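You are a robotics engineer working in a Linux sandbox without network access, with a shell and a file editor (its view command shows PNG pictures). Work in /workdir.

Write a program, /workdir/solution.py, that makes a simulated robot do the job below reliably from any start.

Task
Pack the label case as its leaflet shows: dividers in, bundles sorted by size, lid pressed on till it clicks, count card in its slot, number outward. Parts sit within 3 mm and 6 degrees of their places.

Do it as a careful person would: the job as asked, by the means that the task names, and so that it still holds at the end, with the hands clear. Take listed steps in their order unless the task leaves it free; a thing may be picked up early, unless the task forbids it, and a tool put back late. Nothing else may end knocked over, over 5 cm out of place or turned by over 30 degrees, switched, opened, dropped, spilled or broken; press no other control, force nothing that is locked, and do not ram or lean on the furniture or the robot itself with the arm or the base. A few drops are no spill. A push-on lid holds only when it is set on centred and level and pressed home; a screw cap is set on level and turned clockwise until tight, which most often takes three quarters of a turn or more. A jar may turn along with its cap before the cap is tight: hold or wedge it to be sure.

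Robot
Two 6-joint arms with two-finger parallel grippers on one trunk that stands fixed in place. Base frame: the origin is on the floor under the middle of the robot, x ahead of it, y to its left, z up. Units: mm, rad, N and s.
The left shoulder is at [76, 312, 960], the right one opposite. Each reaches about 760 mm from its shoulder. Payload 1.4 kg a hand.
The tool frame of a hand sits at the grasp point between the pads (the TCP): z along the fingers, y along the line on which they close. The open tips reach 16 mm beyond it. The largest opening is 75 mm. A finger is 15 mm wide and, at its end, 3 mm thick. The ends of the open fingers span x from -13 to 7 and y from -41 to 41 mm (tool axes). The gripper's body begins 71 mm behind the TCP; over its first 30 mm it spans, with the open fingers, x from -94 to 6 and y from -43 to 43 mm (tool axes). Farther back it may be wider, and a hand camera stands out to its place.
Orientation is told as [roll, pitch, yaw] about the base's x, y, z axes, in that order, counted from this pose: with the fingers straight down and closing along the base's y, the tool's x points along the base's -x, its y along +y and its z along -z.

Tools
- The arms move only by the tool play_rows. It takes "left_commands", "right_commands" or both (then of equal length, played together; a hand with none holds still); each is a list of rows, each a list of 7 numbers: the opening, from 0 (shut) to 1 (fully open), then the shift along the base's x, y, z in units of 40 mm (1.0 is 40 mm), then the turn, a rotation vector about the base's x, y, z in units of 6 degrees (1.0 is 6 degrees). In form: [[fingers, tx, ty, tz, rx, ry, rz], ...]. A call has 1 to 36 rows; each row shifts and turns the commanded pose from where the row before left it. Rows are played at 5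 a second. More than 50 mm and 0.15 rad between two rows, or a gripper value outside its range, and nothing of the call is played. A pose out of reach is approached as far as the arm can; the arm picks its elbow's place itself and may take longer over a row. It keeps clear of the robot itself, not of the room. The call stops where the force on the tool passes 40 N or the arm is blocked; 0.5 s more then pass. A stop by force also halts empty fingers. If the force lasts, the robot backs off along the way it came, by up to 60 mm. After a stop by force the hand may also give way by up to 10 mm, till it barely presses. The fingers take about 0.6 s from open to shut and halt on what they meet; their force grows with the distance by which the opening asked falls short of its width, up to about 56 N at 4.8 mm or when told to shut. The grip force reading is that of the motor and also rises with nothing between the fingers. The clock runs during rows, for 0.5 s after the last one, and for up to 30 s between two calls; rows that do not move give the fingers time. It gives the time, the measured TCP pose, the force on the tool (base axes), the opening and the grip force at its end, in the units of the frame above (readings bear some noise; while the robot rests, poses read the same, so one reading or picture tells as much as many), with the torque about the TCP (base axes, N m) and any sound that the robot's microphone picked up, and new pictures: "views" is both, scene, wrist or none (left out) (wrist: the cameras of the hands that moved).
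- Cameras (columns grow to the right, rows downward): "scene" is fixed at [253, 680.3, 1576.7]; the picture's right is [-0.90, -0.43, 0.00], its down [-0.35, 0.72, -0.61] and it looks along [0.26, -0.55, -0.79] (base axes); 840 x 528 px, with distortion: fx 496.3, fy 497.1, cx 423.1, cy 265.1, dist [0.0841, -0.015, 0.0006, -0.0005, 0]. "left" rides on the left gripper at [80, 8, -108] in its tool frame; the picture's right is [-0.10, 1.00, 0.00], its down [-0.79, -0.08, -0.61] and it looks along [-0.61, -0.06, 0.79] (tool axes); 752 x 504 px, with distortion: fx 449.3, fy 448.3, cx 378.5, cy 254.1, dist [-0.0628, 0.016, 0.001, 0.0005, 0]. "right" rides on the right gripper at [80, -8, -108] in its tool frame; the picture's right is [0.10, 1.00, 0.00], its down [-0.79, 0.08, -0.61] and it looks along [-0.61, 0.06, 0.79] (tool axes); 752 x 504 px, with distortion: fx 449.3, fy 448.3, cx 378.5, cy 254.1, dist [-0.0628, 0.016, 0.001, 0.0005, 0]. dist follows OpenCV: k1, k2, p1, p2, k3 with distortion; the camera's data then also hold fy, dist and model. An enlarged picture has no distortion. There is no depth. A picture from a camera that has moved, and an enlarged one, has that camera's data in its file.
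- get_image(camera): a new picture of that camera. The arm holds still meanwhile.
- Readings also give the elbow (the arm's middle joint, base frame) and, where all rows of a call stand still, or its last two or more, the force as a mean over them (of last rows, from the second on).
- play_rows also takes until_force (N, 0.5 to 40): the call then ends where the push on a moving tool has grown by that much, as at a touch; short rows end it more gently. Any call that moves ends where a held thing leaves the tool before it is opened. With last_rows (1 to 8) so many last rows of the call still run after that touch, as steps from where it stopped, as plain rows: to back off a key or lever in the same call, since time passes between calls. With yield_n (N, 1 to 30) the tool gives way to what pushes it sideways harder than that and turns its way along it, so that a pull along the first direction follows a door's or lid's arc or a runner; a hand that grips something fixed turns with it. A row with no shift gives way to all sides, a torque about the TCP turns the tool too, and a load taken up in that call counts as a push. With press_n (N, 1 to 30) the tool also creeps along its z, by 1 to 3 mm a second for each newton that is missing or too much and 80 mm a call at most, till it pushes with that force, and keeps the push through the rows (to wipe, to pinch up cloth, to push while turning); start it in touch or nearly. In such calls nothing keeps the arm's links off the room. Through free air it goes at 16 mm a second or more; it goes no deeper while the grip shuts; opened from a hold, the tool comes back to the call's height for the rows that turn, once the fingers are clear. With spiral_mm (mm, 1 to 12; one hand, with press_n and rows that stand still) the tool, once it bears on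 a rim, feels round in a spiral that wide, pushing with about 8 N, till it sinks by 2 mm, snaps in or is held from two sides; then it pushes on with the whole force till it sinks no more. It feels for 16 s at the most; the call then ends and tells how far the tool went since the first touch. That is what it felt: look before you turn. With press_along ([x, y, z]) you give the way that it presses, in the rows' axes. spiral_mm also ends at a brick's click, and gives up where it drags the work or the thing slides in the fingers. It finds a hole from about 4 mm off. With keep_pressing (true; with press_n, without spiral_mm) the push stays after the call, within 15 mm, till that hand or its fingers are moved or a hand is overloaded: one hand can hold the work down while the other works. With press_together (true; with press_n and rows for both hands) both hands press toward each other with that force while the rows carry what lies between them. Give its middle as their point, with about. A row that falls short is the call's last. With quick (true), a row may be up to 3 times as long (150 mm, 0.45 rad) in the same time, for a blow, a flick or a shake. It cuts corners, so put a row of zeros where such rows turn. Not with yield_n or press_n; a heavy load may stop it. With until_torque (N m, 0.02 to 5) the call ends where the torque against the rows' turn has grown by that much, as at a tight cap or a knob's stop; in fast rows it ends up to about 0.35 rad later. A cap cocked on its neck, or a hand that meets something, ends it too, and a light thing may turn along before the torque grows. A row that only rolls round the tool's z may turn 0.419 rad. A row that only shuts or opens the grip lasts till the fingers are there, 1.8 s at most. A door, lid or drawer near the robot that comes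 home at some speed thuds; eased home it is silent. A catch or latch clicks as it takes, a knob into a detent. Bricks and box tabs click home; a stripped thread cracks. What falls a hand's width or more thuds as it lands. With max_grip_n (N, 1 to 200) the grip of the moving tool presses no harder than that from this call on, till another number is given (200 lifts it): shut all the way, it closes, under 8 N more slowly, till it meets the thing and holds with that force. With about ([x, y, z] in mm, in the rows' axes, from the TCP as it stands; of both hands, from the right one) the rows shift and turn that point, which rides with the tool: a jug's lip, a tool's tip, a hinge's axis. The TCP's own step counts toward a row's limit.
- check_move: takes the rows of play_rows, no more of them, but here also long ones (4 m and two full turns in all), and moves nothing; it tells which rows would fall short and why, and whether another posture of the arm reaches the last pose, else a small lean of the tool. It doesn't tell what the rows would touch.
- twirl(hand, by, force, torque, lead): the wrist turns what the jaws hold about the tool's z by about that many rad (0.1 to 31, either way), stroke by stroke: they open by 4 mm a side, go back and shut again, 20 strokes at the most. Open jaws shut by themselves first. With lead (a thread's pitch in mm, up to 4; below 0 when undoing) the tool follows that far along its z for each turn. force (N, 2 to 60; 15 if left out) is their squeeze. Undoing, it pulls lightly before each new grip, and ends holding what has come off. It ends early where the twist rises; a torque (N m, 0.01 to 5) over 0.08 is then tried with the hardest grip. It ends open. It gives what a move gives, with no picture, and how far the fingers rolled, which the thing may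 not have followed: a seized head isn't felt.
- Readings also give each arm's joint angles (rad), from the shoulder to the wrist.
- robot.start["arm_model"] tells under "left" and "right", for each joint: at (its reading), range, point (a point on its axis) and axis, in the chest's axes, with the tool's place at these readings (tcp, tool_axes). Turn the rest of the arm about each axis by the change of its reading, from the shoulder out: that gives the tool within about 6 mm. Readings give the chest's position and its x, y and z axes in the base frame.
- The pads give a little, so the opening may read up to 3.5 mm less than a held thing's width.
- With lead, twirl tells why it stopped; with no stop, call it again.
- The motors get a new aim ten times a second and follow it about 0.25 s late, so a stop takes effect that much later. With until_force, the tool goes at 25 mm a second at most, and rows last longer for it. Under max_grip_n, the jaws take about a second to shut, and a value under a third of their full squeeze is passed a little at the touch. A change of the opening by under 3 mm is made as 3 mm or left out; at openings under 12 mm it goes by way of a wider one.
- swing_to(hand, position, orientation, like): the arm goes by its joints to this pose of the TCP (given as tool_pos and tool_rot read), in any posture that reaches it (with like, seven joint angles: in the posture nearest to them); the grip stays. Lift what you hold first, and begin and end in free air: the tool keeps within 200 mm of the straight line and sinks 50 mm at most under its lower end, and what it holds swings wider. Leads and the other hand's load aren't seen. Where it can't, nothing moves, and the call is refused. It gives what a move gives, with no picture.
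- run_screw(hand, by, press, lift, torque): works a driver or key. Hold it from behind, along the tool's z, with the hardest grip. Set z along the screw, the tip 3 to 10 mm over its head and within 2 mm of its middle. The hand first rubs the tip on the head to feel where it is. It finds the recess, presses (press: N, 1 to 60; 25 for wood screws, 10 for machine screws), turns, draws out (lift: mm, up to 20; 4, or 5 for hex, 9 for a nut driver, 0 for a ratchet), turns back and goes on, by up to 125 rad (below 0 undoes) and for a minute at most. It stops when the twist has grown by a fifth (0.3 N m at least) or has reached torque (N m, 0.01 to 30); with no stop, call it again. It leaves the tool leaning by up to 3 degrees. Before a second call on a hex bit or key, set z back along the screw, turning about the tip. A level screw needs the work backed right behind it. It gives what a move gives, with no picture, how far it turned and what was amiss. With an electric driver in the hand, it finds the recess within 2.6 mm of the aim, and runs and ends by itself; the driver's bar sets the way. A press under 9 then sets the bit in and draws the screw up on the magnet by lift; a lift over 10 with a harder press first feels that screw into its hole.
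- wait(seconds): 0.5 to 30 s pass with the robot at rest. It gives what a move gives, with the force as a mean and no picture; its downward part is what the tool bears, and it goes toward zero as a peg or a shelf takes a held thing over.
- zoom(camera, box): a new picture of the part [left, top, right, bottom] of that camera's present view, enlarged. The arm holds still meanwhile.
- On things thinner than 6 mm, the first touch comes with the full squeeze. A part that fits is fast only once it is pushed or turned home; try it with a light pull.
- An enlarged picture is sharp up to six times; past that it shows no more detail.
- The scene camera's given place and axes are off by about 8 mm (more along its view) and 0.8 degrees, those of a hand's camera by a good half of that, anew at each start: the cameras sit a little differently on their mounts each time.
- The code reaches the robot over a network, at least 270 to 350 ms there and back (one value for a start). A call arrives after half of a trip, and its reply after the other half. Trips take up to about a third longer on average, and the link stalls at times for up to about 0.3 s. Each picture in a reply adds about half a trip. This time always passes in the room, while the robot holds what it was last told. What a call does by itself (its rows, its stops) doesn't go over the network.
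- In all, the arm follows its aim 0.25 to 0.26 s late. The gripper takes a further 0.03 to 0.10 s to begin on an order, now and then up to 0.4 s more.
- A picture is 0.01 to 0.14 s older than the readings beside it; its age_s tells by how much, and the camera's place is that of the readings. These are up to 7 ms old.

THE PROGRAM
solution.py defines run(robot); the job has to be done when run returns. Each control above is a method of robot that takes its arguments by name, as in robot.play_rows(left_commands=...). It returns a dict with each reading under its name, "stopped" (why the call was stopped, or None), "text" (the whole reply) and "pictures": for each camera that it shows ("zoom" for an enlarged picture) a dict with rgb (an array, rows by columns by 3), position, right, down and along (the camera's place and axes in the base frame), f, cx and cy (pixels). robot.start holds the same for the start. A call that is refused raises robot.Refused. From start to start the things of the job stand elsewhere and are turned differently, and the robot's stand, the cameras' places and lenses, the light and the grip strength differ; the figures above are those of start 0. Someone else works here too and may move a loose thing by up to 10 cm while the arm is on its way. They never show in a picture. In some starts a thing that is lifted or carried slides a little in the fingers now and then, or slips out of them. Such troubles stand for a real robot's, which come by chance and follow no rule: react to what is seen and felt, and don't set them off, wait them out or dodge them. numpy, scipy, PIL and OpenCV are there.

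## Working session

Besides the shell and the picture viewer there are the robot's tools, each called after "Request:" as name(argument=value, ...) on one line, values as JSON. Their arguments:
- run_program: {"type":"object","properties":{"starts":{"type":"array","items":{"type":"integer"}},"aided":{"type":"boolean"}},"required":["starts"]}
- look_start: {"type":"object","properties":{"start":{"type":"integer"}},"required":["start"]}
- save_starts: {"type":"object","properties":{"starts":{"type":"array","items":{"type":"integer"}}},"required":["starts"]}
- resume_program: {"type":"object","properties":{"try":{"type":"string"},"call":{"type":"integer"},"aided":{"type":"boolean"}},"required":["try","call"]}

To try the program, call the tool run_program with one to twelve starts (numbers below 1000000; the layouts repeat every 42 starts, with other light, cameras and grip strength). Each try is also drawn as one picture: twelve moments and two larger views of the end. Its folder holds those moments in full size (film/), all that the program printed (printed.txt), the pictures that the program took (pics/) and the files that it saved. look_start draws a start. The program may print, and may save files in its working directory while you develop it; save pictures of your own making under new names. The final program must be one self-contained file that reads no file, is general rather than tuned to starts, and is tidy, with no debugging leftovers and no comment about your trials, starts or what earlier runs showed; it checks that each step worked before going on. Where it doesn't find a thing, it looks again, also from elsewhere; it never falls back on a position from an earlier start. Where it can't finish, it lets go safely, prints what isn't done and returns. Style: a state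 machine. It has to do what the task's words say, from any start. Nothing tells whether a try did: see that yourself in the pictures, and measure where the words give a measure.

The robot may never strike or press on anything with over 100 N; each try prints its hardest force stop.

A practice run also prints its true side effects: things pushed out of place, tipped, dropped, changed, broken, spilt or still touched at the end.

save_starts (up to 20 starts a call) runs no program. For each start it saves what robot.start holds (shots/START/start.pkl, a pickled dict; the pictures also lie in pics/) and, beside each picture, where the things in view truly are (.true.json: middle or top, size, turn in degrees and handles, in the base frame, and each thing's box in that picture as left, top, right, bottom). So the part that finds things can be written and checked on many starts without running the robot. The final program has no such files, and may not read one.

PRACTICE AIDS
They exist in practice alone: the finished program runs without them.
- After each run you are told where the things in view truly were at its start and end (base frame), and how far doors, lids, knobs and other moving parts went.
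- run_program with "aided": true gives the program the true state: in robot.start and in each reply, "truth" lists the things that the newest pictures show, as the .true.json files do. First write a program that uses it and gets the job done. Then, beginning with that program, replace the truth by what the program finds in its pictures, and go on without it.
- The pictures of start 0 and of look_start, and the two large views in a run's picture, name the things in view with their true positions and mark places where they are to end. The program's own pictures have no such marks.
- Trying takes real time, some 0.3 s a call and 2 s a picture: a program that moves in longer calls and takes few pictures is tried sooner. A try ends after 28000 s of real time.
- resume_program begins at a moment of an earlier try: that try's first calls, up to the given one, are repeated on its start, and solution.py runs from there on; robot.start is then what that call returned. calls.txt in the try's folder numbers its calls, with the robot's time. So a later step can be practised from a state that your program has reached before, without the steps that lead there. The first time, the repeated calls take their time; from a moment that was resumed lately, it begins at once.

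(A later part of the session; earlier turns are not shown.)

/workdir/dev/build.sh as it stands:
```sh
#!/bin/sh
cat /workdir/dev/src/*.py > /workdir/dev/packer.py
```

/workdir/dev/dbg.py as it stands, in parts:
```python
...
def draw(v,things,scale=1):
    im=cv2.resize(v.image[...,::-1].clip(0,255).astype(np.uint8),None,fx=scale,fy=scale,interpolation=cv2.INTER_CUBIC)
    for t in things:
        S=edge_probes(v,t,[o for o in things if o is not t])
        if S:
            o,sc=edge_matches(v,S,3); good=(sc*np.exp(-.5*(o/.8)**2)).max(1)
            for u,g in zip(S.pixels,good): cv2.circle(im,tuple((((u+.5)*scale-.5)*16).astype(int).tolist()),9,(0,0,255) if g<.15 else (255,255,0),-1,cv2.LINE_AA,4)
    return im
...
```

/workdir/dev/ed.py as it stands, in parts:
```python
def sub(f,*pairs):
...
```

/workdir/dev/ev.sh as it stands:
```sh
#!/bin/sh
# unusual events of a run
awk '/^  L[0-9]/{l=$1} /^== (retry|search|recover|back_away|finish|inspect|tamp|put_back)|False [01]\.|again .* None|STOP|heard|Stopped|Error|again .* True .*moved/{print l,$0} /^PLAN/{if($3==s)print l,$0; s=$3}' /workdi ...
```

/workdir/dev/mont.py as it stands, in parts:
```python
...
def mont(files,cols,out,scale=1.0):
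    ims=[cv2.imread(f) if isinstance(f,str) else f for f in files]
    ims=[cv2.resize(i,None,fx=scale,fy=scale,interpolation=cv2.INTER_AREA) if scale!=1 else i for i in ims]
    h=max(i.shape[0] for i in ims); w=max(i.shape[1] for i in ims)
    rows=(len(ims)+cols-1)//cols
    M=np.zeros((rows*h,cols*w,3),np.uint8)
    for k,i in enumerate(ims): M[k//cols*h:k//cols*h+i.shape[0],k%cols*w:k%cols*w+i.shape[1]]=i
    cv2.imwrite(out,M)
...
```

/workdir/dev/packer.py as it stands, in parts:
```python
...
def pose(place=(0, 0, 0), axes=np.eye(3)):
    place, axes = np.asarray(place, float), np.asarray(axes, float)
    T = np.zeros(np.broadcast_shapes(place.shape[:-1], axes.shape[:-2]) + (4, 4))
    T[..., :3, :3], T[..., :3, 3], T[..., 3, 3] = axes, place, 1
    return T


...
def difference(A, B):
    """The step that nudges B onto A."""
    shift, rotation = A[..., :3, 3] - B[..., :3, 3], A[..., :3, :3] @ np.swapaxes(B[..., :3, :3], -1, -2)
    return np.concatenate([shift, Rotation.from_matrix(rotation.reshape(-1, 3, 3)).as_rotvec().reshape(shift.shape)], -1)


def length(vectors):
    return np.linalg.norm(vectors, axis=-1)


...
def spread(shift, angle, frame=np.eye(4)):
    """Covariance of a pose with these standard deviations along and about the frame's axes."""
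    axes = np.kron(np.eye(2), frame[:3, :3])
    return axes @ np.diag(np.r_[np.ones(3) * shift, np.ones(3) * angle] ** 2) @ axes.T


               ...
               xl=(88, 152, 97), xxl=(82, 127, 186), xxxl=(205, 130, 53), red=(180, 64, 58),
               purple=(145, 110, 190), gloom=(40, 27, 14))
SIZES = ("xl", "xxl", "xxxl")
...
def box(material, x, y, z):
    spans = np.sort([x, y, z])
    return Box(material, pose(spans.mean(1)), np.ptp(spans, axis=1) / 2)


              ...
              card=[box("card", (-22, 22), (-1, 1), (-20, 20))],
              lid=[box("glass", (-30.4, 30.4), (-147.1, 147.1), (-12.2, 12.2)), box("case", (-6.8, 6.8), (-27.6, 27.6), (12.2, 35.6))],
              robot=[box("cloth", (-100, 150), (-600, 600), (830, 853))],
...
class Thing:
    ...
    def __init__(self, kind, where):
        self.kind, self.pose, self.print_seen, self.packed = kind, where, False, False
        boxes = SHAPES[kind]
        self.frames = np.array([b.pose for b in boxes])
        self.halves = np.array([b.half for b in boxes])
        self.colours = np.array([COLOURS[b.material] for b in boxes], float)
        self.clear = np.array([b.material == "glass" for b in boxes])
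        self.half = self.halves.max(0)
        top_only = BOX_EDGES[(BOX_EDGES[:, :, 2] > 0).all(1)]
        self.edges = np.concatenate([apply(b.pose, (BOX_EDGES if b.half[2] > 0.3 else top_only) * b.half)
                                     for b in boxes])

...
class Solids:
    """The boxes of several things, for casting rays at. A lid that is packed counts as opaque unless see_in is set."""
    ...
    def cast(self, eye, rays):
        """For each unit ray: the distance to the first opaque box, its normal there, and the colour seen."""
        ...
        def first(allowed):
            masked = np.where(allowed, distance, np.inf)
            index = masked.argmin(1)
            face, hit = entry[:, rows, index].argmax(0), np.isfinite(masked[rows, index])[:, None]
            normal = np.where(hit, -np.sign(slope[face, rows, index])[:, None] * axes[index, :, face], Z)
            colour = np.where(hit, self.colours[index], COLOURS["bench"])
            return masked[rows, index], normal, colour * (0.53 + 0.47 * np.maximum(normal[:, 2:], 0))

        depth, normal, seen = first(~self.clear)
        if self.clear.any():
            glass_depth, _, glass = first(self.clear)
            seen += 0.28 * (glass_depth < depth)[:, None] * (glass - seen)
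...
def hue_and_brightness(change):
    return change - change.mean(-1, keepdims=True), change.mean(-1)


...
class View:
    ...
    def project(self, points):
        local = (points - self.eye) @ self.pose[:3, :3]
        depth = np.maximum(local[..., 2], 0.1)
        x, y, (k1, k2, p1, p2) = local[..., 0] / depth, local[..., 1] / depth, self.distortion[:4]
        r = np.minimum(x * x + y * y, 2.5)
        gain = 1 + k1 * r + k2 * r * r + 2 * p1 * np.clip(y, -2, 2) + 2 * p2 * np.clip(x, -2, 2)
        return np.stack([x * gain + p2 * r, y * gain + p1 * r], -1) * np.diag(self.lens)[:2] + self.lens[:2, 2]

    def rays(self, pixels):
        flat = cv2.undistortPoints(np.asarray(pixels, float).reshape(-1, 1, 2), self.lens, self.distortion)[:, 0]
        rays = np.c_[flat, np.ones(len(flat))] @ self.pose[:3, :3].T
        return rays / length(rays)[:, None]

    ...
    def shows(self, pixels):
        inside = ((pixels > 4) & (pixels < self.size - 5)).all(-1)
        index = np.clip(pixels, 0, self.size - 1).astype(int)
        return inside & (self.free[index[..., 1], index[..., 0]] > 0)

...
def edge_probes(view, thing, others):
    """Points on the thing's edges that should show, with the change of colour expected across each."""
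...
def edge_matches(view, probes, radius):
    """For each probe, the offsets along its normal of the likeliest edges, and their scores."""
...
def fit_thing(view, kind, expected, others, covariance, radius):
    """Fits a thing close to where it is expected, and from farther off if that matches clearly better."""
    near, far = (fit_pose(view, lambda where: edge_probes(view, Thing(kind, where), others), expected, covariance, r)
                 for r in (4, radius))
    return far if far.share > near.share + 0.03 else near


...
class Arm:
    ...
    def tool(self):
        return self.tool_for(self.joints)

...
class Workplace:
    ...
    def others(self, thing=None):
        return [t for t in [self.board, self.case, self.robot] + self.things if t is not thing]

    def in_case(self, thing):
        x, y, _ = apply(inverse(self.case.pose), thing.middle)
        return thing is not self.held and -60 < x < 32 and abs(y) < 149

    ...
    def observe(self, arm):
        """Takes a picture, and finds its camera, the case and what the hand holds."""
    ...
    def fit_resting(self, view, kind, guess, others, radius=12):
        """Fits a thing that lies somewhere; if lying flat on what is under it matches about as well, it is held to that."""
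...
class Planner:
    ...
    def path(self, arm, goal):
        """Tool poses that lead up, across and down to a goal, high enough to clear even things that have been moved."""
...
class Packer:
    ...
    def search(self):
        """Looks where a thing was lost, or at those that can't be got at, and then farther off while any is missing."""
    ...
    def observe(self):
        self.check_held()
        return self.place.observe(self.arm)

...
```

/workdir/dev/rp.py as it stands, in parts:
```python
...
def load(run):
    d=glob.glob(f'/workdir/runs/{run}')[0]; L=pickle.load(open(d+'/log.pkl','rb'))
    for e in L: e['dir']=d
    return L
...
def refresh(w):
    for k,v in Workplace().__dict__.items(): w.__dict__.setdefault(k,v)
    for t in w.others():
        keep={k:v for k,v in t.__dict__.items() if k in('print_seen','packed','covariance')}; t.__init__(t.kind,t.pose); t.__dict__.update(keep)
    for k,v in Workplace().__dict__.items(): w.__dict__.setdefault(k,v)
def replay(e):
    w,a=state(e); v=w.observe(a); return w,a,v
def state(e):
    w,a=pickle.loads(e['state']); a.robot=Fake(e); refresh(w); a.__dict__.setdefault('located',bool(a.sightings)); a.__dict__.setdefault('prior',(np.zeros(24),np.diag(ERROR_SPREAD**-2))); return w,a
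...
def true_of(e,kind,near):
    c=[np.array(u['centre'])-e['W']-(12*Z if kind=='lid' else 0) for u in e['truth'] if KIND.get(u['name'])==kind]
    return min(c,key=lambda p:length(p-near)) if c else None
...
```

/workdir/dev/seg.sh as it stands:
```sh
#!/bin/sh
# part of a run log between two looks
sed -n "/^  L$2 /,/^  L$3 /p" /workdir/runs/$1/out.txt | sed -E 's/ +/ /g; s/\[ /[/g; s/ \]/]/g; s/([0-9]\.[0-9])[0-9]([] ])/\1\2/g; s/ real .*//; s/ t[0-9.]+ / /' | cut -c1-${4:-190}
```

View /workdir/pics/m1.png

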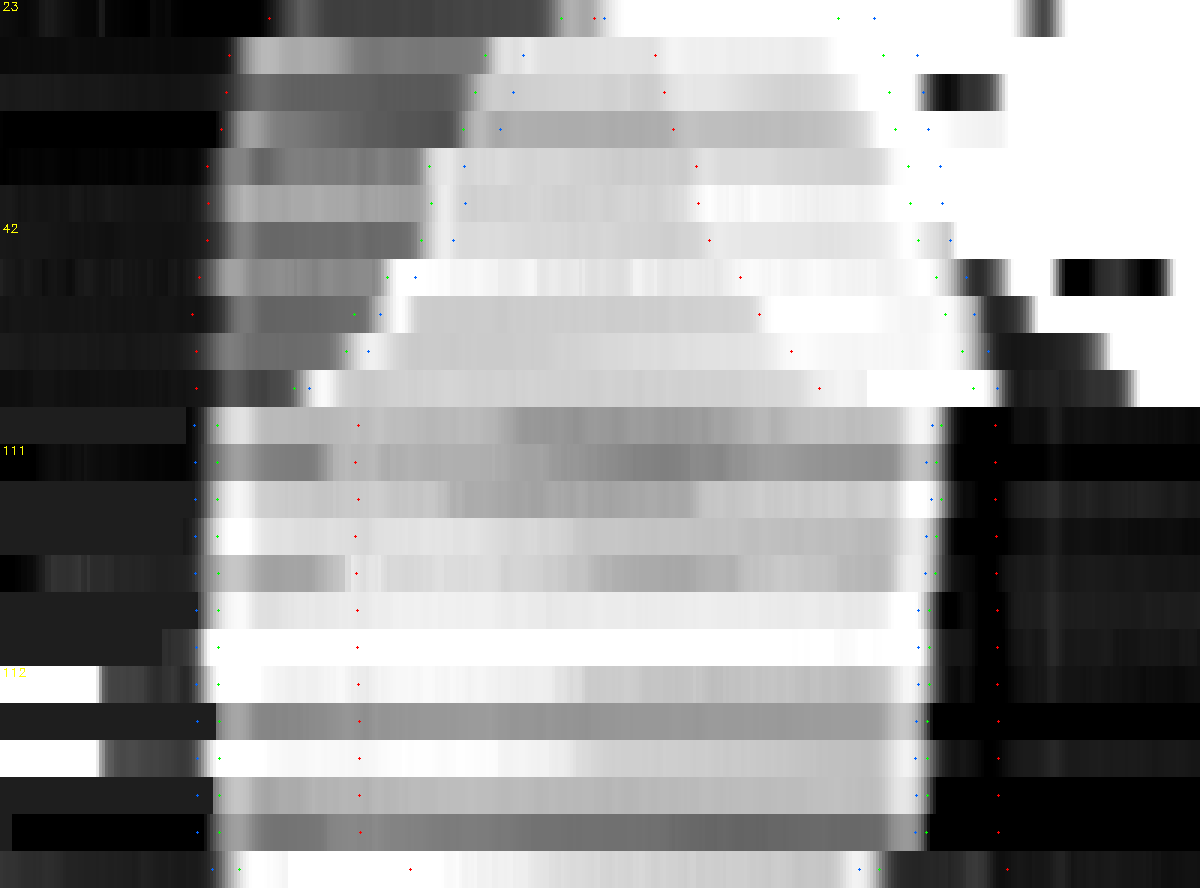

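```bash
cd /workdir/dev && cat > sl2.py <<'E'
import re,glob,numpy as np,sys
np.set_printoptions(precision=1,suppress=True)
for f in sorted(sum([glob.glob(f'/workdir/runs/{p}_start*/out.txt') for p in sys.argv[1:]],[])):
    prev=None;n=0
    for l in open(f):
        if l.startswith('PLAN'): kind=l.split()[3]; prev=np.zeros(4); skew=re.search(r'skew (\d+)',l); skew=skew and skew[1]
        if 'held thing left' in l: print(f[14:-8],kind,'SLIPPED')
        m=re.search(r'^  (L\d+) .* (h\S+ h\S+) off .* slide \[(.*?)\] (\S+) ERR \[(.*?)\]',l)
        if m:
            s=np.r_[np.fromstring(m[3],sep=' '),float(m[4])]; d=s-prev; e=np.fromstring(m[5],sep=' ')
            if (np.linalg.norm(d[:3])>3 or abs(d[3])>3) and not(kind=='divider' and not prev.any() and abs(d[3])<1) and n<3: print(f[14:-8],m[1],kind,'skew',skew,m[2],d,'ERR',e); n+=1
            prev=s
E
python3 sl2.py 017 019 021 023 | cut -c1-120
```

```text
019_start44 L39 xl skew 0 h0.82/133 h0.93/134 [-0.1  0.   3.  -0.4] ERR [ 1.2  1.  -0.2]
019_start44 xxl SLIPPED
019_start44 L135 lid skew 0 h0.42/222 h0.51/214 [ 1.2  0.5 -4.   0.5] ERR [-1.6  1.5  1.7]
019_start44 L137 lid skew 0 h0.49/272 h0.68/280 [-2.3 -0.5  3.5 -1.7] ERR [ 2.4 -0.  -0.1]
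019_start67 L39 xl skew 0 h0.76/104 h0.83/106 [ 1.9  0.  -3.4 -0.8] ERR [0.4 1.  0.7]
019_start95 xl SLIPPED
021_start102 L20 divider skew 0 h0.44/50 h0.88/56 [5.8 0.  2.3 1. ] ERR [-0.4 -0.2 -0.9]
021_start102 L50 xl skew 0 h0.80/126 h0.94/122 [-1.2 -0.   2.8 -2.6] ERR [ 0.4 -0.2 -0.4]
021_start102 L60 xxl skew 0 h0.66/127 h0.95/129 [-1.2  0.   4.3 -4.1] ERR [-0.3  0.6 -0.1]
021_start102 xxxl SLIPPED
021_start108 L117 xxxl skew 0 h0.70/111 h0.94/102 [ 0.2  0.2  2.9 -3.4] ERR [0.1 0.3 0.4]
021_start108 xxxl SLIPPED
021_start108 L138 lid skew 0 h0.45/155 h0.59/226 [-2.2 -0.   5.5 -0.7] ERR [ 4.9  0.7 -4.1]
021_start108 L144 lid skew 0 h0.40/231 h0.62/222 [ 5.3  0.5 -6.2  5.9] ERR [-2.1 -0.2  1.3]
021_start110 L121 lid skew 0 h0.47/219 h0.55/215 [0.5 0.2 0.6 4.5] ERR [-1.6  1.   1.9]
021_start111 L164 lid skew 0 h0.52/206 h0.65/224 [ 2.9  0.  -2.8  4. ] ERR [-2.3 -0.1  3.1]
021_start111 L170 lid skew 0 h0.50/182 h0.56/158 [-3.1 -0.2  1.8 -4.3] ERR [ 1.1 -0.9  0.6]
021_start111 L173 lid skew 0 h0.67/242 h0.72/228 [-2.   0.1  3.4 -1.8] ERR [ 3.2  0.  -3.4]
021_start125 L22 xl skew 0 h0.77/135 h0.98/133 [-1.4  0.1  2.8 -0.2] ERR [ 1.2 -0.4 -0.9]
021_start47 L168 xl skew 0 h0.63/107 h0.76/72 [ 1.5 -0.   1.4  5.2] ERR [ 9.2 -0.5 -1.4]
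021_start47 L216 xl skew 0 h0.70/127 h0.95/129 [-1.6 -0.1  1.9 -4.8] ERR [ 8.8 -4.2 -1.2]
021_start47 L245 xl skew 0 h0.63/111 h0.77/95 [ 3.2 -0.1  1.1  6.6] ERR [ 9.  -3.3 -2.5]
021_start54 L33 divider skew 0 h0.38/64 h0.92/48 [-1.5  0.2  3.   7.1] ERR [ 7.2 -2.9 -0.6]
021_start54 L54 xl skew 0 h0.58/135 h0.89/139 [ 1.1 -0.2  1.2 -7.5] ERR [14.5 -6.3 -0.6]
021_start54 L64 xl skew 0 h0.75/138 h0.93/137 [-0.9 -0.1 -0.5 -4.3] ERR [12.5 -2.  -0.7]
021_start59 L28 xl skew 0 h0.36/129 h0.85/128 [-0.6  0.1 -7.2 -2.4] ERR [ 0.3 -0.5 -1.3]
021_start59 L30 xl skew 0 h0.40/128 h0.54/129 [-0.7 -0.2 -1.4 -9. ] ERR [ 6.2 -3.4  4.4]
021_start59 L31 xl skew 0 h0.55/129 h0.61/104 [  1.4   0.   -0.9 -13.7] ERR [ 4.6 -1.8  9.2]
021_start74 L31 xl skew 0 h0.84/129 h0.91/128 [-2.1 -0.   2.8 -0.7] ERR [ 3.5 -1.5 -0.2]
023_start113 L103 xxxl skew 0 h0.34/123 h0.70/120 [-0.7 -0.   6.2  1.6] ERR [ 0.9 -0.7 -0.5]
023_start113 L104 xxxl skew 0 h0.67/121 h0.73/118 [  1.3   0.1  -0.1 -12.3] ERR [-0.3  0.5 -0.3]
023_start113 L121 xxxl skew 0 h0.74/130 h0.83/129 [ 0.1  0.1 -2.7 -7. ] ERR [-0.2  0.6 -1. ]
023_start131 L326 lid skew 0 h0.37/172 h0.59/209 [-0.7  0.2 -1.4  3.2] ERR [ 1.5 -1.4 -0.4]
023_start131 L334 lid skew 0 h0.35/249 h0.59/224 [ 2.1 -0.1 -3.6  0. ] ERR [-2.3  0.2  1.1]
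023_start131 L370 lid skew 0 h0.48/202 h0.53/212 [ 0.9  0.  -6.4 -1.5] ERR [-7.4 -0.3  5.3]
023_start133 L139 lid skew 0 h0.38/235 h0.57/223 [ 2.6 -0.1 -2.1  3.7] ERR [-1.5 -0.4  1.2]
023_start138 L104 xxl skew 0 h0.46/127 h0.82/122 [-3.6  0.1  0.3  0. ] ERR [ 3.6 -2.4 -0.8]
023_start138 L159 lid skew 0 h0.38/186 h0.56/176 [ 2.  -0.2 -2.4 -1.6] ERR [ 0.4 -1.8  2.2]
023_start138 L162 lid skew 0 h0.53/175 h0.62/169 [ 4.1 -0.3 -9.1  9. ] ERR [-8.2 -0.8  6.9]
023_start138 lid SLIPPED
023_start143 L131 lid skew 0 h0.28/211 h0.62/206 [ 2.3  0.3 -1.2  3.4] ERR [-1.1  0.6  1.6]
023_start147 L63 xxl skew 0 h0.23/133 h0.97/116 [-9.1 -0.1 -2.4  0.3] ERR [ 0.5 -2.   0.1]
023_start151 L143 lid skew 0 h0.38/211 h0.60/237 [ 1.2 -0.2 -8.2  2.1] ERR [-5.4 -0.7  5.5]
023_start151 L144 lid skew 0 h0.31/131 h0.51/127 [ 3.  -0.3 -5.4  0.9] ERR [-10.4  -1.5   7.8]
023_start151 L157 lid skew 0 h0.37/248 h0.74/155 [-4.1 -0.2  9.3  5.2] ERR [ 4.5 -3.5  2.1]
023_start47 L125 lid skew 0 h0.48/219 h0.55/214 [ 1.8 -0.1 -4.2  3.5] ERR [-3.   0.2  2.1]
023_start47 L127 lid skew 0 h0.43/213 h0.56/202 [ 1.7  0.1 -7.9 -1.1] ERR [-8.6 -1.   5.8]
023_start47 L130 lid skew 0 h0.39/200 h0.55/201 [ 2.8  0.  -0.5  8. ] ERR [-9.1  1.1  3.7]
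023_start63 L26 xl skew 0 h0.87/133 h0.98/132 [-3.1 -0.   1.  -0.8] ERR [ 1.3 -0.9 -0.9]
023_start63 L105 xxl skew 0 h0.81/124 h0.94/125 [-3.2 -0.   1.4 -1. ] ERR [ 1.3 -2.6 -1.1]
023_start86 L44 xl skew 0 h0.79/130 h0.86/127 [-2.3  0.1  2.6 -0.5] ERR [ 1.2 -0.3 -0. ]
023_start86 L55 xl skew 0 h0.50/111 h0.72/109 [ 0.6 -0.  -4.1  0.2] ERR [ 0.5 -0.1  0.2]
023_start86 L144 lid skew 0 h0.32/231 h0.59/217 [ 3.   0.5 -3.8 -0.8] ERR [-1.8  0.8  1.9]
```

```bash
cd /workdir/dev && cp -r src src_bak4 && cat ed.py && python3 - <<'E'
from ed import *
sub('20','''              lid=[box("glass", (-30.4, 30.4), (-147.1, 147.1), (-12.2, 12.2)), box("case", (-6.8, 6.8), (-27.6, 27.6), (12.2, 35.6))],''',
'''              lid=[box("smoke", (-30.1, 30.1), (-146.9, 146.9), (-12.2, 12.2)), box("glass", (-30.1, 30.1), (-146.9, 146.9), (12.2, 15.3)),
                   box("case", (-6.9, 6.9), (-27.7, 27.7), (15.3, 35.6))],''',
'gloom=(40, 27, 14))','gloom=(40, 27, 14), smoke=(96, 106, 102))',
'b.material == "glass" for b','b.material in ("glass", "smoke") for b',
'''            return masked[rows, index], normal, colour * (0.53 + 0.47 * np.maximum(normal[:, 2:], 0))

        depth, normal, seen = first(~self.clear)
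''','''            return masked[rows, index], normal, colour

        depth, normal, seen = first(~self.clear)
        seen = seen * (0.53 + 0.47 * np.maximum(normal[:, 2:], 0))
''')
E
sh build.sh; cat > l3.py <<'E'
from rp import *
out=[]
for d in sorted(sum([glob.glob(f'/workdir/runs/{p}') for p in sys.argv[1:]],[])):
    L=load(os.path.basename(d)); g0=None; line=os.path.basename(d)[:3]+'_'+os.path.basename(d)[9:]; n=0
    for i,e in enumerate(L):
        w,a=state(e)
        if w.held and w.held.kind=='lid':
            if g0 is None:
                g0=w.as_gripped
                w1,a1,v1=replay(L[i-1]); lid=[t for t in w1.things if t.kind=='lid'][0]; f=w1.fit_resting(v1,'lid',lid.pose,w1.others(lid)); t=true_of(L[i-1],'lid',lid.middle)
                line+=f' rest {f.share:.2f} {(f.pose[:3,3]-t).round(1)} |'
            w.as_gripped=w.in_hand=g0; w.find_held=lambda *a:None; v=w.observe(a); tool=a.tool
            firm,slid=(fit_thing(v,'lid',tool@g0,w.others(w.held),spread(s,an,tool),r) for s,an,r in((0.3,(0.007,0.003,0.007),6),((3,0.3,3),(0.01,0.1,0.01),25)))
            dd=difference(slid.pose,firm.pose); line+=f' {firm.share:.2f}>{slid.share:.2f}({dd[0]:.0f},{dd[2]:.0f},{np.degrees(dd[4]):.0f})'; n+=1
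            if n>3: break
    print(line)
E
python3 l3.py '023*' '021_start1[01]*'
```

```text
def sub(f,*pairs):
    import glob
    p=glob.glob(f'/workdir/dev/src/{f}*')[0] if '.' not in f else f'/workdir/dev/{f}'; s=open(p).read()
    for a,b in zip(pairs[::2],pairs[1::2]):
        if isinstance(a,tuple):
            assert s.count(a[0])==1,(a[0],s.count(a[0])); i=s.index(a[0]); j=s.index(a[1],i+1) if a[1] else len(s); s=s[:i]+b+s[j:]
        else:
            assert s.count(a)==1,(a,s.count(a)); s=s.replace(a,b)
    open(p,'w').write(s)
021_102 rest 0.73 [0.5 0.4 0.1] | 0.48>0.62(-3,2,4) 0.65>0.62(-0,-0,1) 0.72>0.70(1,-2,1) 0.81>0.83(2,-3,-1)
021_108 rest 0.76 [0.5 0.2 0.1] | 0.51>0.49(3,-4,-0) 0.48>0.55(-2,-0,4) 0.47>0.59(-2,-0,4) 0.54>0.68(2,-3,1)
021_110 rest 0.89 [-0.2 -0.4  0.1] | 0.29>0.62(-3,1,3) 0.37>0.52(-3,2,3) 0.34>0.52(-3,2,3) 0.25>0.43(2,-3,2)
021_111 rest 0.67 [0.5 0.  0.1] | 0.44>0.61(-7,4,11) 0.56>0.57(-0,-0,1) 0.41>0.58(-4,-0,9) 0.58>0.59(1,-2,0)
021_113
023_113 rest 0.84 [ 2.2 -0.5 -2.9] | 0.49>0.66(-1,-2,4) 0.48>0.57(-1,-2,4) 0.44>0.53(-1,-2,4) 0.60>0.73(2,-4,1)
023_131 rest 0.84 [-0.2 -0.1  0.2] | 0.64>0.66(1,-1,-0) 0.52>0.55(-4,2,4) 0.58>0.62(1,-1,-0) 0.52>0.64(1,-1,-0)
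023_133 rest 0.77 [ 0.5  0.6 -0.1] | 0.44>0.63(-3,0,4) 0.63>0.62(-0,0,0) 0.48>0.46(3,-4,-0) 0.48>0.79(-3,1,1)
023_137 rest 0.88 [0.2 0.  0.3] | 0.51>0.55(0,-0,0) 0.48>0.49(-0,-0,0) 0.65>0.59(1,-1,0) 0.59>0.60(4,-2,-1)
023_138 rest 0.68 [ 1.4 -1.3  0.3] | 0.40>0.65(-6,0,8) 0.37>0.68(-6,0,8) 0.41>0.68(-6,-0,7) 0.44>0.66(-5,0,6)
023_143 rest 0.89 [ 0.1 -0.1  0.2] | 0.41>0.55(-4,2,4) 0.44>0.69(-3,1,4) 0.41>0.62(-2,-0,0) 0.47>0.62(-4,2,4)
023_147 rest 0.78 [ 0.6 -1.2 -0. ] | 0.61>0.57(-2,1,1) 0.40>0.64(-1,-1,1) 0.55>0.58(-0,-0,0) 0.69>0.63(0,-1,1)
023_151 rest 0.84 [ 0.2 -0.3  0.2] | 0.44>0.48(-0,-0,0) 0.49>0.56(-5,4,4) 0.44>0.62(-1,2,3) 0.41>0.42(-0,0,0)
023_47 rest 0.80 [-0.2 -0.8  0.2] | 0.62>0.60(1,-1,-0) 0.55>0.57(1,-1,-0) 0.50>0.54(1,-1,-0) 0.51>0.52(1,-1,-0)
023_59 rest 0.82 [-0.7 -0.   0.1] | 0.48>0.63(-3,1,4) 0.36>0.63(-3,1,4) 0.40>0.60(-2,-0,1) 0.47>0.61(-3,1,4)
023_63 rest 0.73 [ 0.4 -1.   0.1] | 0.39>0.52(5,-3,-3) 0.39>0.55(-4,1,4) 0.31>0.53(5,-3,-3) 0.32>0.49(1,-3,1)
023_86 rest 0.77 [-0.3  0.9  0.2] | 0.22>0.58(-2,-1,1) 0.24>0.61(-2,-1,1) 0.32>0.63(-1,-1,1) 0.17>0.55(-2,-1,1)
```

```bash
cd /workdir/dev && cat > l4.py <<'E'
from rp import *
ims=[]
for r in sys.argv[1:]:
    L=load(r)
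    for i,e in enumerate(L):
        w,a=state(e)
        if w.held and w.held.kind=='lid':
            g0=w.as_gripped; w.find_held=lambda *a:None; v=w.observe(a); tool=a.tool
            for s,an,r in((0.3,(0.007,0.003,0.007),6),((3,0.3,3),(0.01,0.1,0.01),25)):
                f=fit_thing(v,'lid',tool@g0,w.others(w.held),spread(s,an,tool),r); w.held.pose=f.pose
                im=draw(v,[],1.6); p=edge_probes(v,w.held,w.others(w.held)); o,sc=edge_matches(v,p,3); h,b=hue_and_brightness(p.contrast); strong=np.hypot(2.5*length(h),b)>.15
                for px,s_,st in zip(p.pixels,(sc*(abs(o)<1.2)).max(1),strong): cv2.circle(im,tuple(((px+.5)*1.6).astype(int)),1,(255,255,0) if s_>.2 else (0,0,255) if st else (0,200,255),-1)
                ims.append(im[:440,:780])
            break
mont(ims,2,'/workdir/pics/m1.png')
E
python3 l4.py 023_start86 023_start59 023_start138
```

```text
(no output)
```

View /workdir/pics/m1.png

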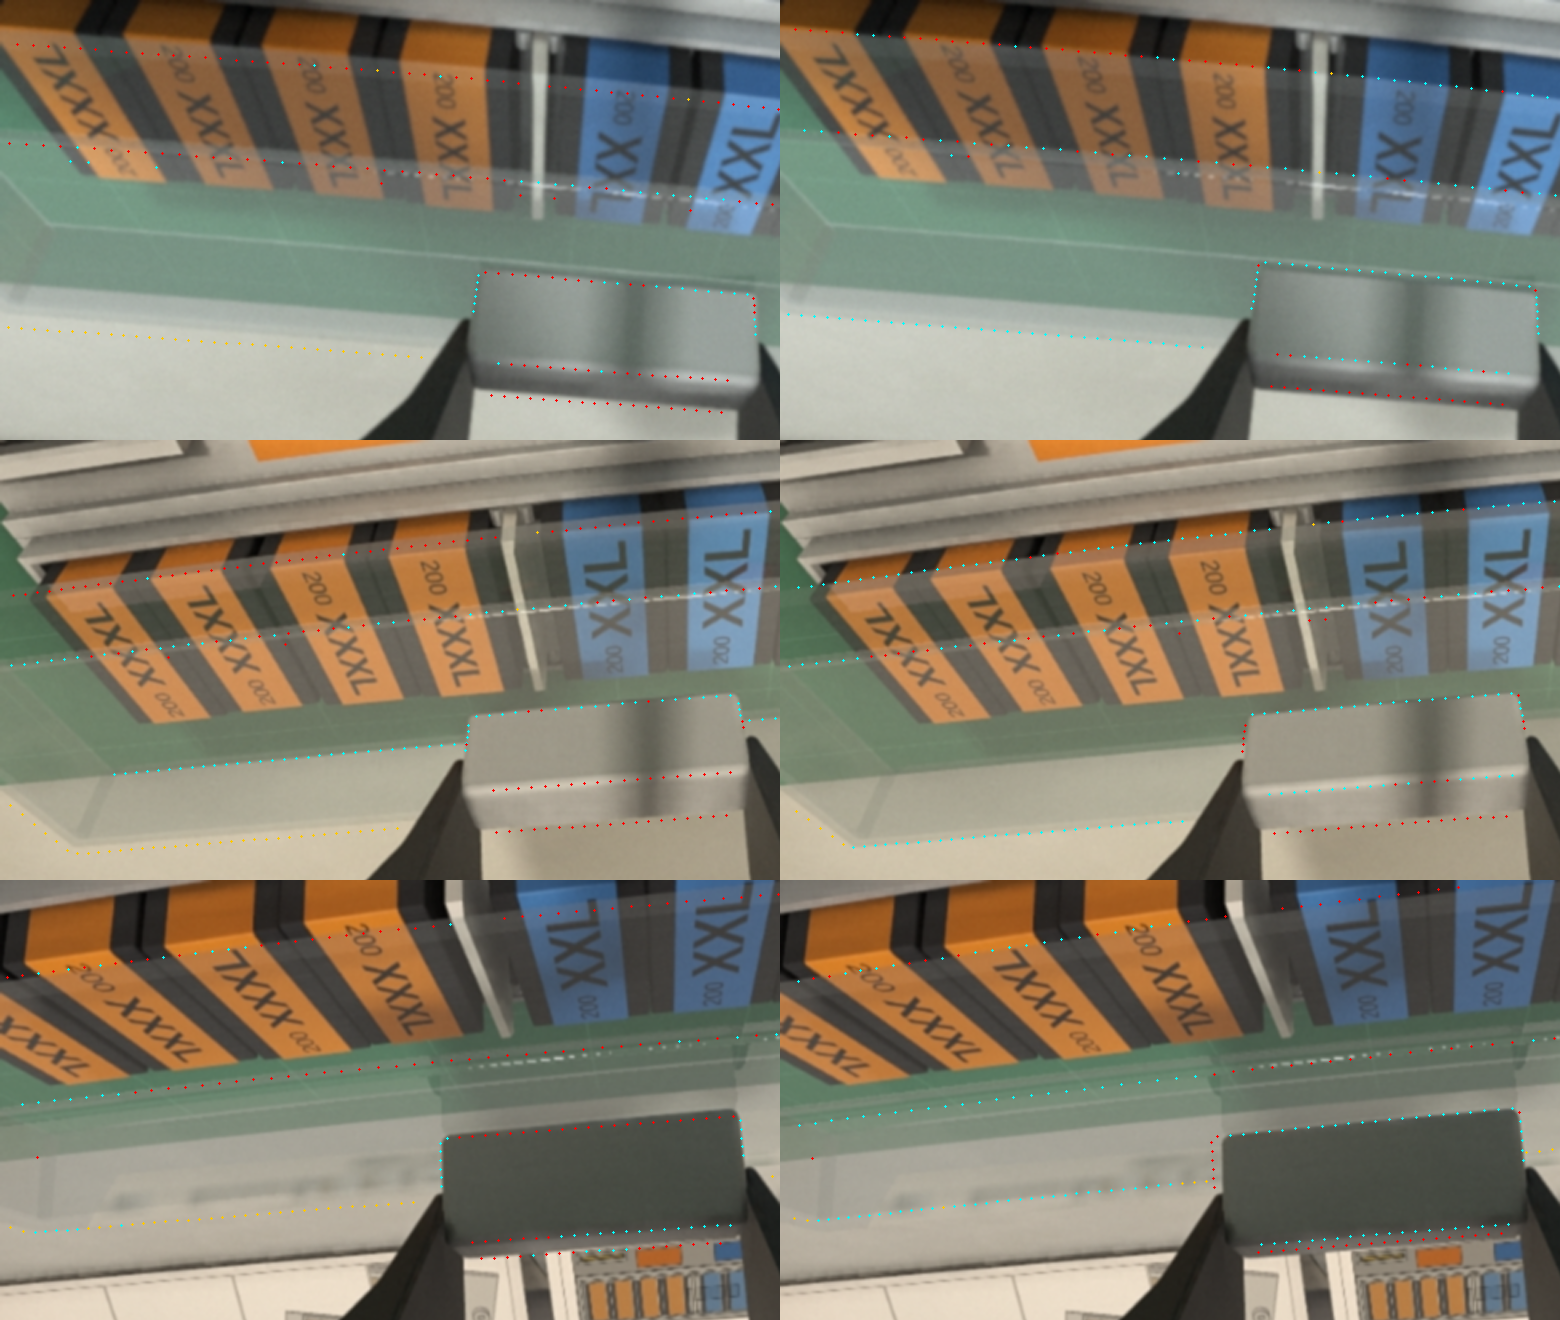

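```bash
cd /workdir/dev && sh seg.sh 023_start63 61 72 190 | grep -v '^== \(carry\|choose\)' | grep -v 'n1 g0 d .-\?0.0\? -\?0.0\? ' | sed 's/EXTRA.*//' | head -42; for r in 113 86 59 133 137 143; do echo "== $r"; sh ev.sh 023_start$r 110 | grep -v 'inspect\|finish\|snap\|step 0'; done
```

```text
 L61 #184 tool [-5.5 25.3 66.4] lag -0.2 case [-0.4 -0.2] 0.0 b1.00/51 c0.98/582 h0.17/135 h0.18/135 off [-1.2 -2.8 29.7] [0.0 0.3 0.0] slide [-1.1 -0.1 -0.5] 0.0 ERR [-15.1 -0.9 -10.3]
 #185 l n1 g0 d [-0.0 0.3 0.0] w 27.5 33.4 F [2.5, -2.0, 0.1] 
 L62 #186 tool [-5.1 26.6 66.0] lag -0.5 case [-0.4 0.1] 0.0 b1.00/51 c0.98/581 h0.19/132 h0.18/135 off [-0.7 -1.8 29.3] [-0.0 0.2 0.0] slide [-1.1 -0.1 -0.5] 0.0 ERR [-15.6 -0.5 -10.7]
 #187 l n3 g0 d [0.0 0.2 -8.8] w 27.5 32.8 F [-1.2, -0.1, -0.8] 
 L63 #188 tool [-4.0 26.4 60.5] lag 1.7 case [-0.4 0.1] 0.0 b1.00/50 c0.97/574 h0.15/135 h0.20/134 off [0.4 -2.0 23.8] [-0.0 0. 0.1] slide [-1.2 -0.1 -0.5] 0.0 ERR [-15.5 -0.8 -10.1]
 #189 l n1 g0 d [-0.6 -0.1 -1.3] w 27.5 32.9 F [1.6, 0.4, -0.4] 
 L64 #190 tool [-5.8 26.8 56.1] lag -0.8 case [-0.3 -0.1] 0.0 b1.00/49 c0.96/595 h0.17/132 h0.18/132 off [-1.7 -1.3 19.2] [0.1 0.2 0.0] slide [-0.9 -0.1 -0.4] -0.0 ERR [-15.5 -1.3 -10.7]
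 #191 l n1 g0 d [0.4 1.5 -3.0] w 27.5 32.7 F [0.1, -0.3, 0.3] 
 L65 #192 tool [-4.7 28.1 54.2] lag 0.3 case [-0.3 -0.0] 0.0 b1.00/48 c0.96/587 h0.17/126 h0.17/126 off [-0.5 -0.1 17.4] [0.1 0.0 0.0] slide [-1.0 -0.1 -0.4] -0.0 ERR [-15.3 -1. -10.5]
 #193 l n1 g0 d [-0.2 0.1 -3.0] w 27.5 33.3 F [-4.0, 1.0, 1.0] 
 L66 #196 tool [-5.2 28.7 47.1] lag 1.3 case [-0.3 0.1] 0.0 b1.00/46 c0.93/653 h0.19/108 h0.20/110 off [-0.9 0.2 10.3] [0.1 0. 0.1] slide [-1.0 -0.1 -0.4] -0.0 ERR [-15.7 -0.4 -10.7]
== release #196
 #197 l n2 g33 d [0. 0. 0.] w 32.5 0.0 F [1.3, -0.5, 0.9] 
 #198 l n3 g33 d [0.5 -0.0 15.8] w 32.5 0.0 F [-2.8, -0.4, -2.0] 
 #199 l n2 g33 d [0.6 -0.0 34.1] w 32.5 0.0 F [4.3, -2.0, 0.1] 
== verify #199
 L67 #200 tool [-3.0 28.1 95.7] lag 0.6 case [-0.4 -0.2] 0.0 b0.85/78 c0.93/495
 again xxl False 0.43/121 at [-0.4 27.9 16.] [0. 0. 0.] moved [0. 0. 0.] [0. 0. 0.] ERR [-9.9 -1. -8.]
 #201 l n12 g75 d [-8.7 24.3 6.9] w 74.7 0.1 F [-4.2, 1.1, -1.1] 
 L68 #202 tool [-13.0 51.6 105.8] lag 1.4 case [-0.6 -0.5] -0.0 b1.00/98 c0.92/528
 again xxl True 0.52/91 at [-0.9 25.3 16.] [0. -0. -14.] moved [-0.3 -2.3 -0.] [0. -0. -14.2] ERR [-10.4 -3.6 -8.]
 #203 l n12 g75 d [-13.6 -26.1 0.2] w 74.7 0.0 F [-1.8, 1.1, -1.5] 
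 L69 #204 tool [-25.0 28.9 105.7] lag 0.9 case [-0.7 -0.7] 0.0 b0.86/86 c0.91/685
 again xxl False 0.36/101 at [-1.1 25.1 16.] [0. -0. -14.] moved [0. 0. 0.] [0. 0. 0.] ERR [-10.6 -3.8 -8.]
 #205 l n4 g75 d [-1.8 -2.4 -0.7] w 74.7 0.0 F [3.1, -1.0, 0.0] 
 L70 #206 tool [-28. 26.9 103.2] lag -0.5 case [-0.7 -0.7] 0.0 b0.92/73 c0.91/733
 again xxl True 0.47/107 at [-0.1 27.3 20.6] [-2. 2. -2.] moved [1.0 2.1 4.6] [-2. 2.4 12.6] ERR [-9.6 -1.7 -3.4]
PLAN step 5 xxl at [-0. 27. 21.] left w 27.8 gap 7.0 pack cost 5.2 grip [0. -21. 0.] skew 11 target [-0. 28. 16.] [0. 0. 0.]
== approach #206
 #207 l n5 g42 d [23.1 -6.1 -32.0] w 41.8 0.1 F [-6.5, 3.0, -0.6] 
 L71 #208 tool [-3.8 20.0 72.7] lag 0.9 case [-0.3 -2.1] 0.0 b0.90/61 c0.93/565
 again xxl True 0.46/123 at [4.7 26.2 16.] [-0. -0. 0.] moved [4.4 0.3 -4.6] [2.2 -2.1 1.8] ERR [-4.7 -2.8 -8.]
== search #208
 #209 l n20 g75 d [-267.4 422.9 131.0] w 74.7 0.0 F [2.5, 2.9, -0.5] 
 #210 r n20 g75 d [154.2 464.5 -62.5] w 75.0 0.0 F [-2.7, -1.7, -0.8] 
 L72 #211 tool [-133.6 -159.6 155.1] lag 0.5 case [-0.3 -0.2] 0.0 b1.00/109 c0.89/455
== 113
L8 again cloth None 0.00/0 at [-319 -50 10] [88 1 90] moved [0 0 0] [0 0 0] 
L9 again cloth False 0.18/62 at [-319 -50 10] [88 1 90] moved [0 0 0] [0 0 0] 
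L10 again cloth False 0.03/67 at [-283 162 10] [82 -2 163] moved [0 0 0] [0 0 0] 
L36 PLAN step 3 xl at [-197 174 12] left w 27 gap 7 pack cost 1 grip [0 0 180] skew 0
L73 PLAN step 6 xxl at [-37 -234 12] right w 27 gap 7 pack cost 2 grip [0 -12 0] skew 0
L102 again xxxl None 0.00/0 at [-267 169 16] [4 10 174] ERR [-1 -2 7]
L104 == retry #317 
L104 == put_back #318 
L108 PLAN step 9 xxxl at [-224 -104 13] left w 27 gap 7 pack cost 2 grip [0 -33 0] skew 0
L109 PLAN step 9 xxxl at [-225 -104 12] right w 27 gap 7 pack cost 1 grip [0 -3 180] skew 0
L120 again xxxl None 0.00/0 at [-269 169 8] [-1 11 174] ERR [-0 -0 -0]
L121 == retry #372 
L121 == put_back #373 
L125 PLAN step 10 xxxl at [-273 170 8] right w 27 gap 7 pack cost 3 grip [0 -45 0] skew 0
L126 == back_away #394 
L127 PLAN step 10 xxxl at [-274 171 7] right w 27 gap 7 relay cost 4 grip [0 21 180] skew 0
L132 PLAN step 10 xxxl at [-172 -234 12] right w 27 gap 7 pack cost 1 grip [0 0 0] skew 0
L143 again divider False 0.33/51 at [-0 76 17 ] [0 0 0] ERR [-1 0 0 ]
== 86
L16 == retry #67 
L21 == retry #80 
L25 == retry #92 
L84 again xxl False 0.01/123 at [-191 -163 12 ] [0 0 102] ERR [-2 75 -0 ]
L84 == search #293 
L86 again cloth False 0.02/90 at [-339 -112 10] [92 -1 135] moved [0 0 0] [0 0 0] 
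L86 PLAN step 6 xxl at [-189 -255 12] right w 27 gap 7 pack cost 2 grip [0 -27 180] skew 0
L140 again divider False 0.31/85 at [-50 38 17 ] [0 0 0] ERR [-0 -0 0 ]
L154 PLAN step 12 card at [-88 245 20] right w 2 gap 7 pack cost 5 grip [0 -51 0] skew 6
L162 == retry #522 
L169 == retry #539 
== 59
L32 PLAN step 3 xl at [10 -212 14] right w 44 gap 7 relay cost 6 grip [0 -60 -90] skew 0
L37 PLAN step 3 xl at [-209 116 12] left w 27 gap 7 pack cost 1 grip [0 -6 180] skew 0
L67 == back_away #219 
L68 PLAN step 6 xxl at [-263 -187 11] right w 27 gap 7 pack cost 5 grip [0 -30 0] skew 6
L69 == back_away #232 
L72 PLAN step 6 xxl at [-263 -188 11] right w 27 gap 7 relay cost 5 grip [0 27 180] skew 0
L77 PLAN step 6 xxl at [-209 -214 12] left w 27 gap 7 pack cost 2 grip [0 -15 180] skew 0
== 133
L24 PLAN step 2 xl at [-208 112 12] left w 27 gap 7 pack cost 2 grip [0 -15 0] skew 0
L40 PLAN step 3 xl at [-186 193 12] left w 44 gap 7 relay cost 11 grip [180 50 90] skew 0
L45 PLAN step 3 xl at [-185 184 14] left w 44 gap 7 relay cost 6 grip [0 40 -90] skew 0
L50 PLAN step 3 xl at [-211 111 12] left w 27 gap 7 pack cost 1 grip [0 -12 0] skew 0
L73 again xxl False 0.00/130 at [-24 -228 12 ] [-0 0 170] ERR [-59 63 -0 ]
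L73 == search #231 
L74 PLAN step 5 xxl at [35 -292 12] right w 27 gap 7 pack cost 1 grip [0 -18 180] skew 0
L125 PLAN step 10 xxxl at [-76 -233 12] right w 27 gap 7 pack cost 1 grip [0 -3 0] skew 0
L136 again divider False 0.39/88 at [-0 -20 17 ] [0 0 0] ERR [0 -0 0 ]
== 137
L35 PLAN step 3 xl at [-201 -264 14] left w 44 gap 7 relay cost 6 grip [0 50 -90] skew 0
L40 PLAN step 3 xl at [-164 211 12] left w 27 gap 7 pack cost 1 grip [0 -18 0] skew 0
L110 == back_away #330 
L111 again xxxl False 0.03/132 at [-253 229 11] [0 -0 9] ERR [-71 -6 -0]
L111 PLAN step 10 xxxl at [-181 237 12] right w 27 gap 7 pack cost 4 grip [0 -45 0] skew 6
L129 PLAN step 12 card at [-88 245 20] left w 2 gap 7 pack cost 0 grip [0 -12 180] skew 0
== 143
L3 again xxxl False 0.32/25 at [-138 -217 7 ] [-24 89 -143] ERR [0 7 -4]
L11 again cloth False 0.00/72 at [-333 173 10] [88 0 89] moved [0 0 0] [0 0 0] 
L36 PLAN step 3 xl at [10 -213 14] right w 44 gap 7 relay cost 6 grip [0 -60 -90] skew 0
L41 PLAN step 3 xl at [-209 116 12] left w 27 gap 7 pack cost 1 grip [0 -6 180] skew 0
L71 == back_away #228 
L72 PLAN step 6 xxl at [-264 -187 12] right w 27 gap 7 relay cost 5 grip [0 27 180] skew 0
L77 PLAN step 6 xxl at [-208 -215 12] left w 27 gap 7 pack cost 2 grip [0 -15 180] skew 0
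```

```bash
cd /workdir/dev && cat > d1.py <<'E'
# caches views with dividers (held, or just seated, or inspected)
from rp import *
V=[]
for d in sorted(glob.glob('/workdir/runs/02[13]_start*')):
    r=os.path.basename(d); L=load(r); nh=0
    for i,e in enumerate(L[:170]):
        w,a=state(e); held=bool(w.held and w.held.kind=='divider')
        seat=[t for t in w.things if t.kind=='divider' and w.in_case(t)]; nb=sum(t.kind in SIZES and t.packed for t in w.things)
        tag='held' if held and i%2 and nh<5 else 'verify' if e['st']=='verify' and nb==0 and seat and not any(t.kind in SIZES and w.in_case(t) for t in w.things) else 'inspect' if e['st']=='inspect' and not any(t.kind=='lid' and t.packed for t in w.things) else None
        if tag:
            nh+=held; g=w.as_gripped; w.find_held=lambda *a:None; v=w.observe(a); del w.find_held; a.robot=None; v.image=v.image.astype(np.float16); v.__dict__.pop('balanced',0); v.__dict__.pop('materials',0)
            V.append((r,i,tag,w,a,v,[np.array(u['centre'])-e['W'] for u in e['truth'] if u['name']=='divider']))
pickle.dump(V,open('/tmp/d1.pkl','wb')); print(len(V))
E
time python3 d1.py; cat > d2.py <<'E'
from rp import *
V=pickle.load(open('/tmp/d1.pkl','rb')); S={}
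names=list(COLOURS); C=np.array([COLOURS[n] for n in names],float)
for r,i,tag,w,a,v,tr in V:
    v.image=v.image.astype(np.float32); refresh(w); sol=Solids(w.others()); bal=v.balanced
    for t in [t for t in w.things if t.kind=='divider' and (t is w.held or w.in_case(t))]:
        u=v.project(t.middle); px=(u+np.mgrid[-70:70:2,-70:70:2].reshape(2,-1).T)
        _,n,seen=sol.cast(v.eye,v.rays(px)); col=seen/(0.53+0.47*np.maximum(n[:,2:],0)); m=length(col[:,None]-C).argmin(1)
        lab=(m*3+np.abs(n).argmax(1)).reshape(70,70).astype(np.uint8); ok=(cv2.erode(lab,np.ones((3,3)))==cv2.dilate(lab,np.ones((3,3)))).ravel()&v.shows(px)
        for k in np.unique(lab.ravel()[ok]):
            s=ok&(lab.ravel()==k)
            if s.sum()>5: S.setdefault((tag,names[k//3],'xyz'[k%3]),[]).append(np.median(bal[px[s,1].astype(int),px[s,0].astype(int)],0))
for k in sorted(S):
    if len(S[k])>10 and k[1] in('white','case','cloth','mat','bench','xxl'): a=np.array(S[k]); print(k,len(a),np.median(a,0).round(),'factor',np.percentile(a.mean(1)/np.mean(COLOURS[k[1]]),[10,50,90]).round(2))
E
python3 d2.py
```

```text
186
('held', 'bench', 'z') 87 [157. 153. 146.] factor [0.85 0.95 1.15]
('held', 'case', 'x') 126 [81. 81. 81.] factor [0.29 0.45 0.6 ]
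('held', 'case', 'y') 14 [55. 54. 54.] factor [0.24 0.3  0.32]
('held', 'case', 'z') 126 [144. 142. 143.] factor [0.57 0.79 0.92]
('held', 'mat', 'z') 135 [63. 99. 80.] factor [0.73 0.9  1.08]
('held', 'white', 'x') 109 [154. 153. 147.] factor [0.39 0.71 0.86]
('held', 'white', 'y') 93 [135. 137. 129.] factor [0.45 0.62 0.89]
('held', 'white', 'z') 76 [197. 190. 186.] factor [0.72 0.89 1.15]
('inspect', 'bench', 'z') 14 [155. 151. 145.] factor [0.84 0.94 1.13]
('inspect', 'case', 'x') 21 [101. 101. 103.] factor [0.33 0.57 0.64]
('inspect', 'case', 'z') 26 [148. 150. 150.] factor [0.61 0.83 0.93]
('inspect', 'cloth', 'x') 21 [28. 28. 29.] factor [0.3  0.51 0.65]
('inspect', 'cloth', 'y') 16 [18. 17. 15.] factor [0.19 0.3  0.64]
('inspect', 'cloth', 'z') 26 [48. 47. 49.] factor [0.73 0.89 1.12]
('inspect', 'mat', 'z') 26 [ 64. 102.  81.] factor [0.74 0.92 1.07]
('inspect', 'white', 'y') 22 [49. 52. 49.] factor [0.14 0.23 0.3 ]
('inspect', 'xxl', 'x') 24 [36. 61. 92.] factor [0.32 0.48 0.64]
('inspect', 'xxl', 'z') 26 [ 72. 121. 170.] factor [0.73 0.92 1.12]
('verify', 'bench', 'z') 38 [170. 179. 165.] factor [0.96 1.07 1.21]
('verify', 'case', 'x') 87 [85. 93. 89.] factor [0.39 0.5  0.66]
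('verify', 'case', 'y') 61 [50. 51. 50.] factor [0.19 0.28 0.54]
('verify', 'case', 'z') 86 [140. 144. 141.] factor [0.6  0.78 0.92]
('verify', 'mat', 'z') 83 [ 68. 108.  86.] factor [0.62 0.97 1.3 ]
('verify', 'white', 'y') 76 [108. 110. 102.] factor [0.42 0.49 0.63]
('verify', 'xxl', 'z') 33 [ 69. 117. 151.] factor [0.53 0.83 1.09]
real	0m37.987s
user	0m35.077s
sys	0m2.640s
```

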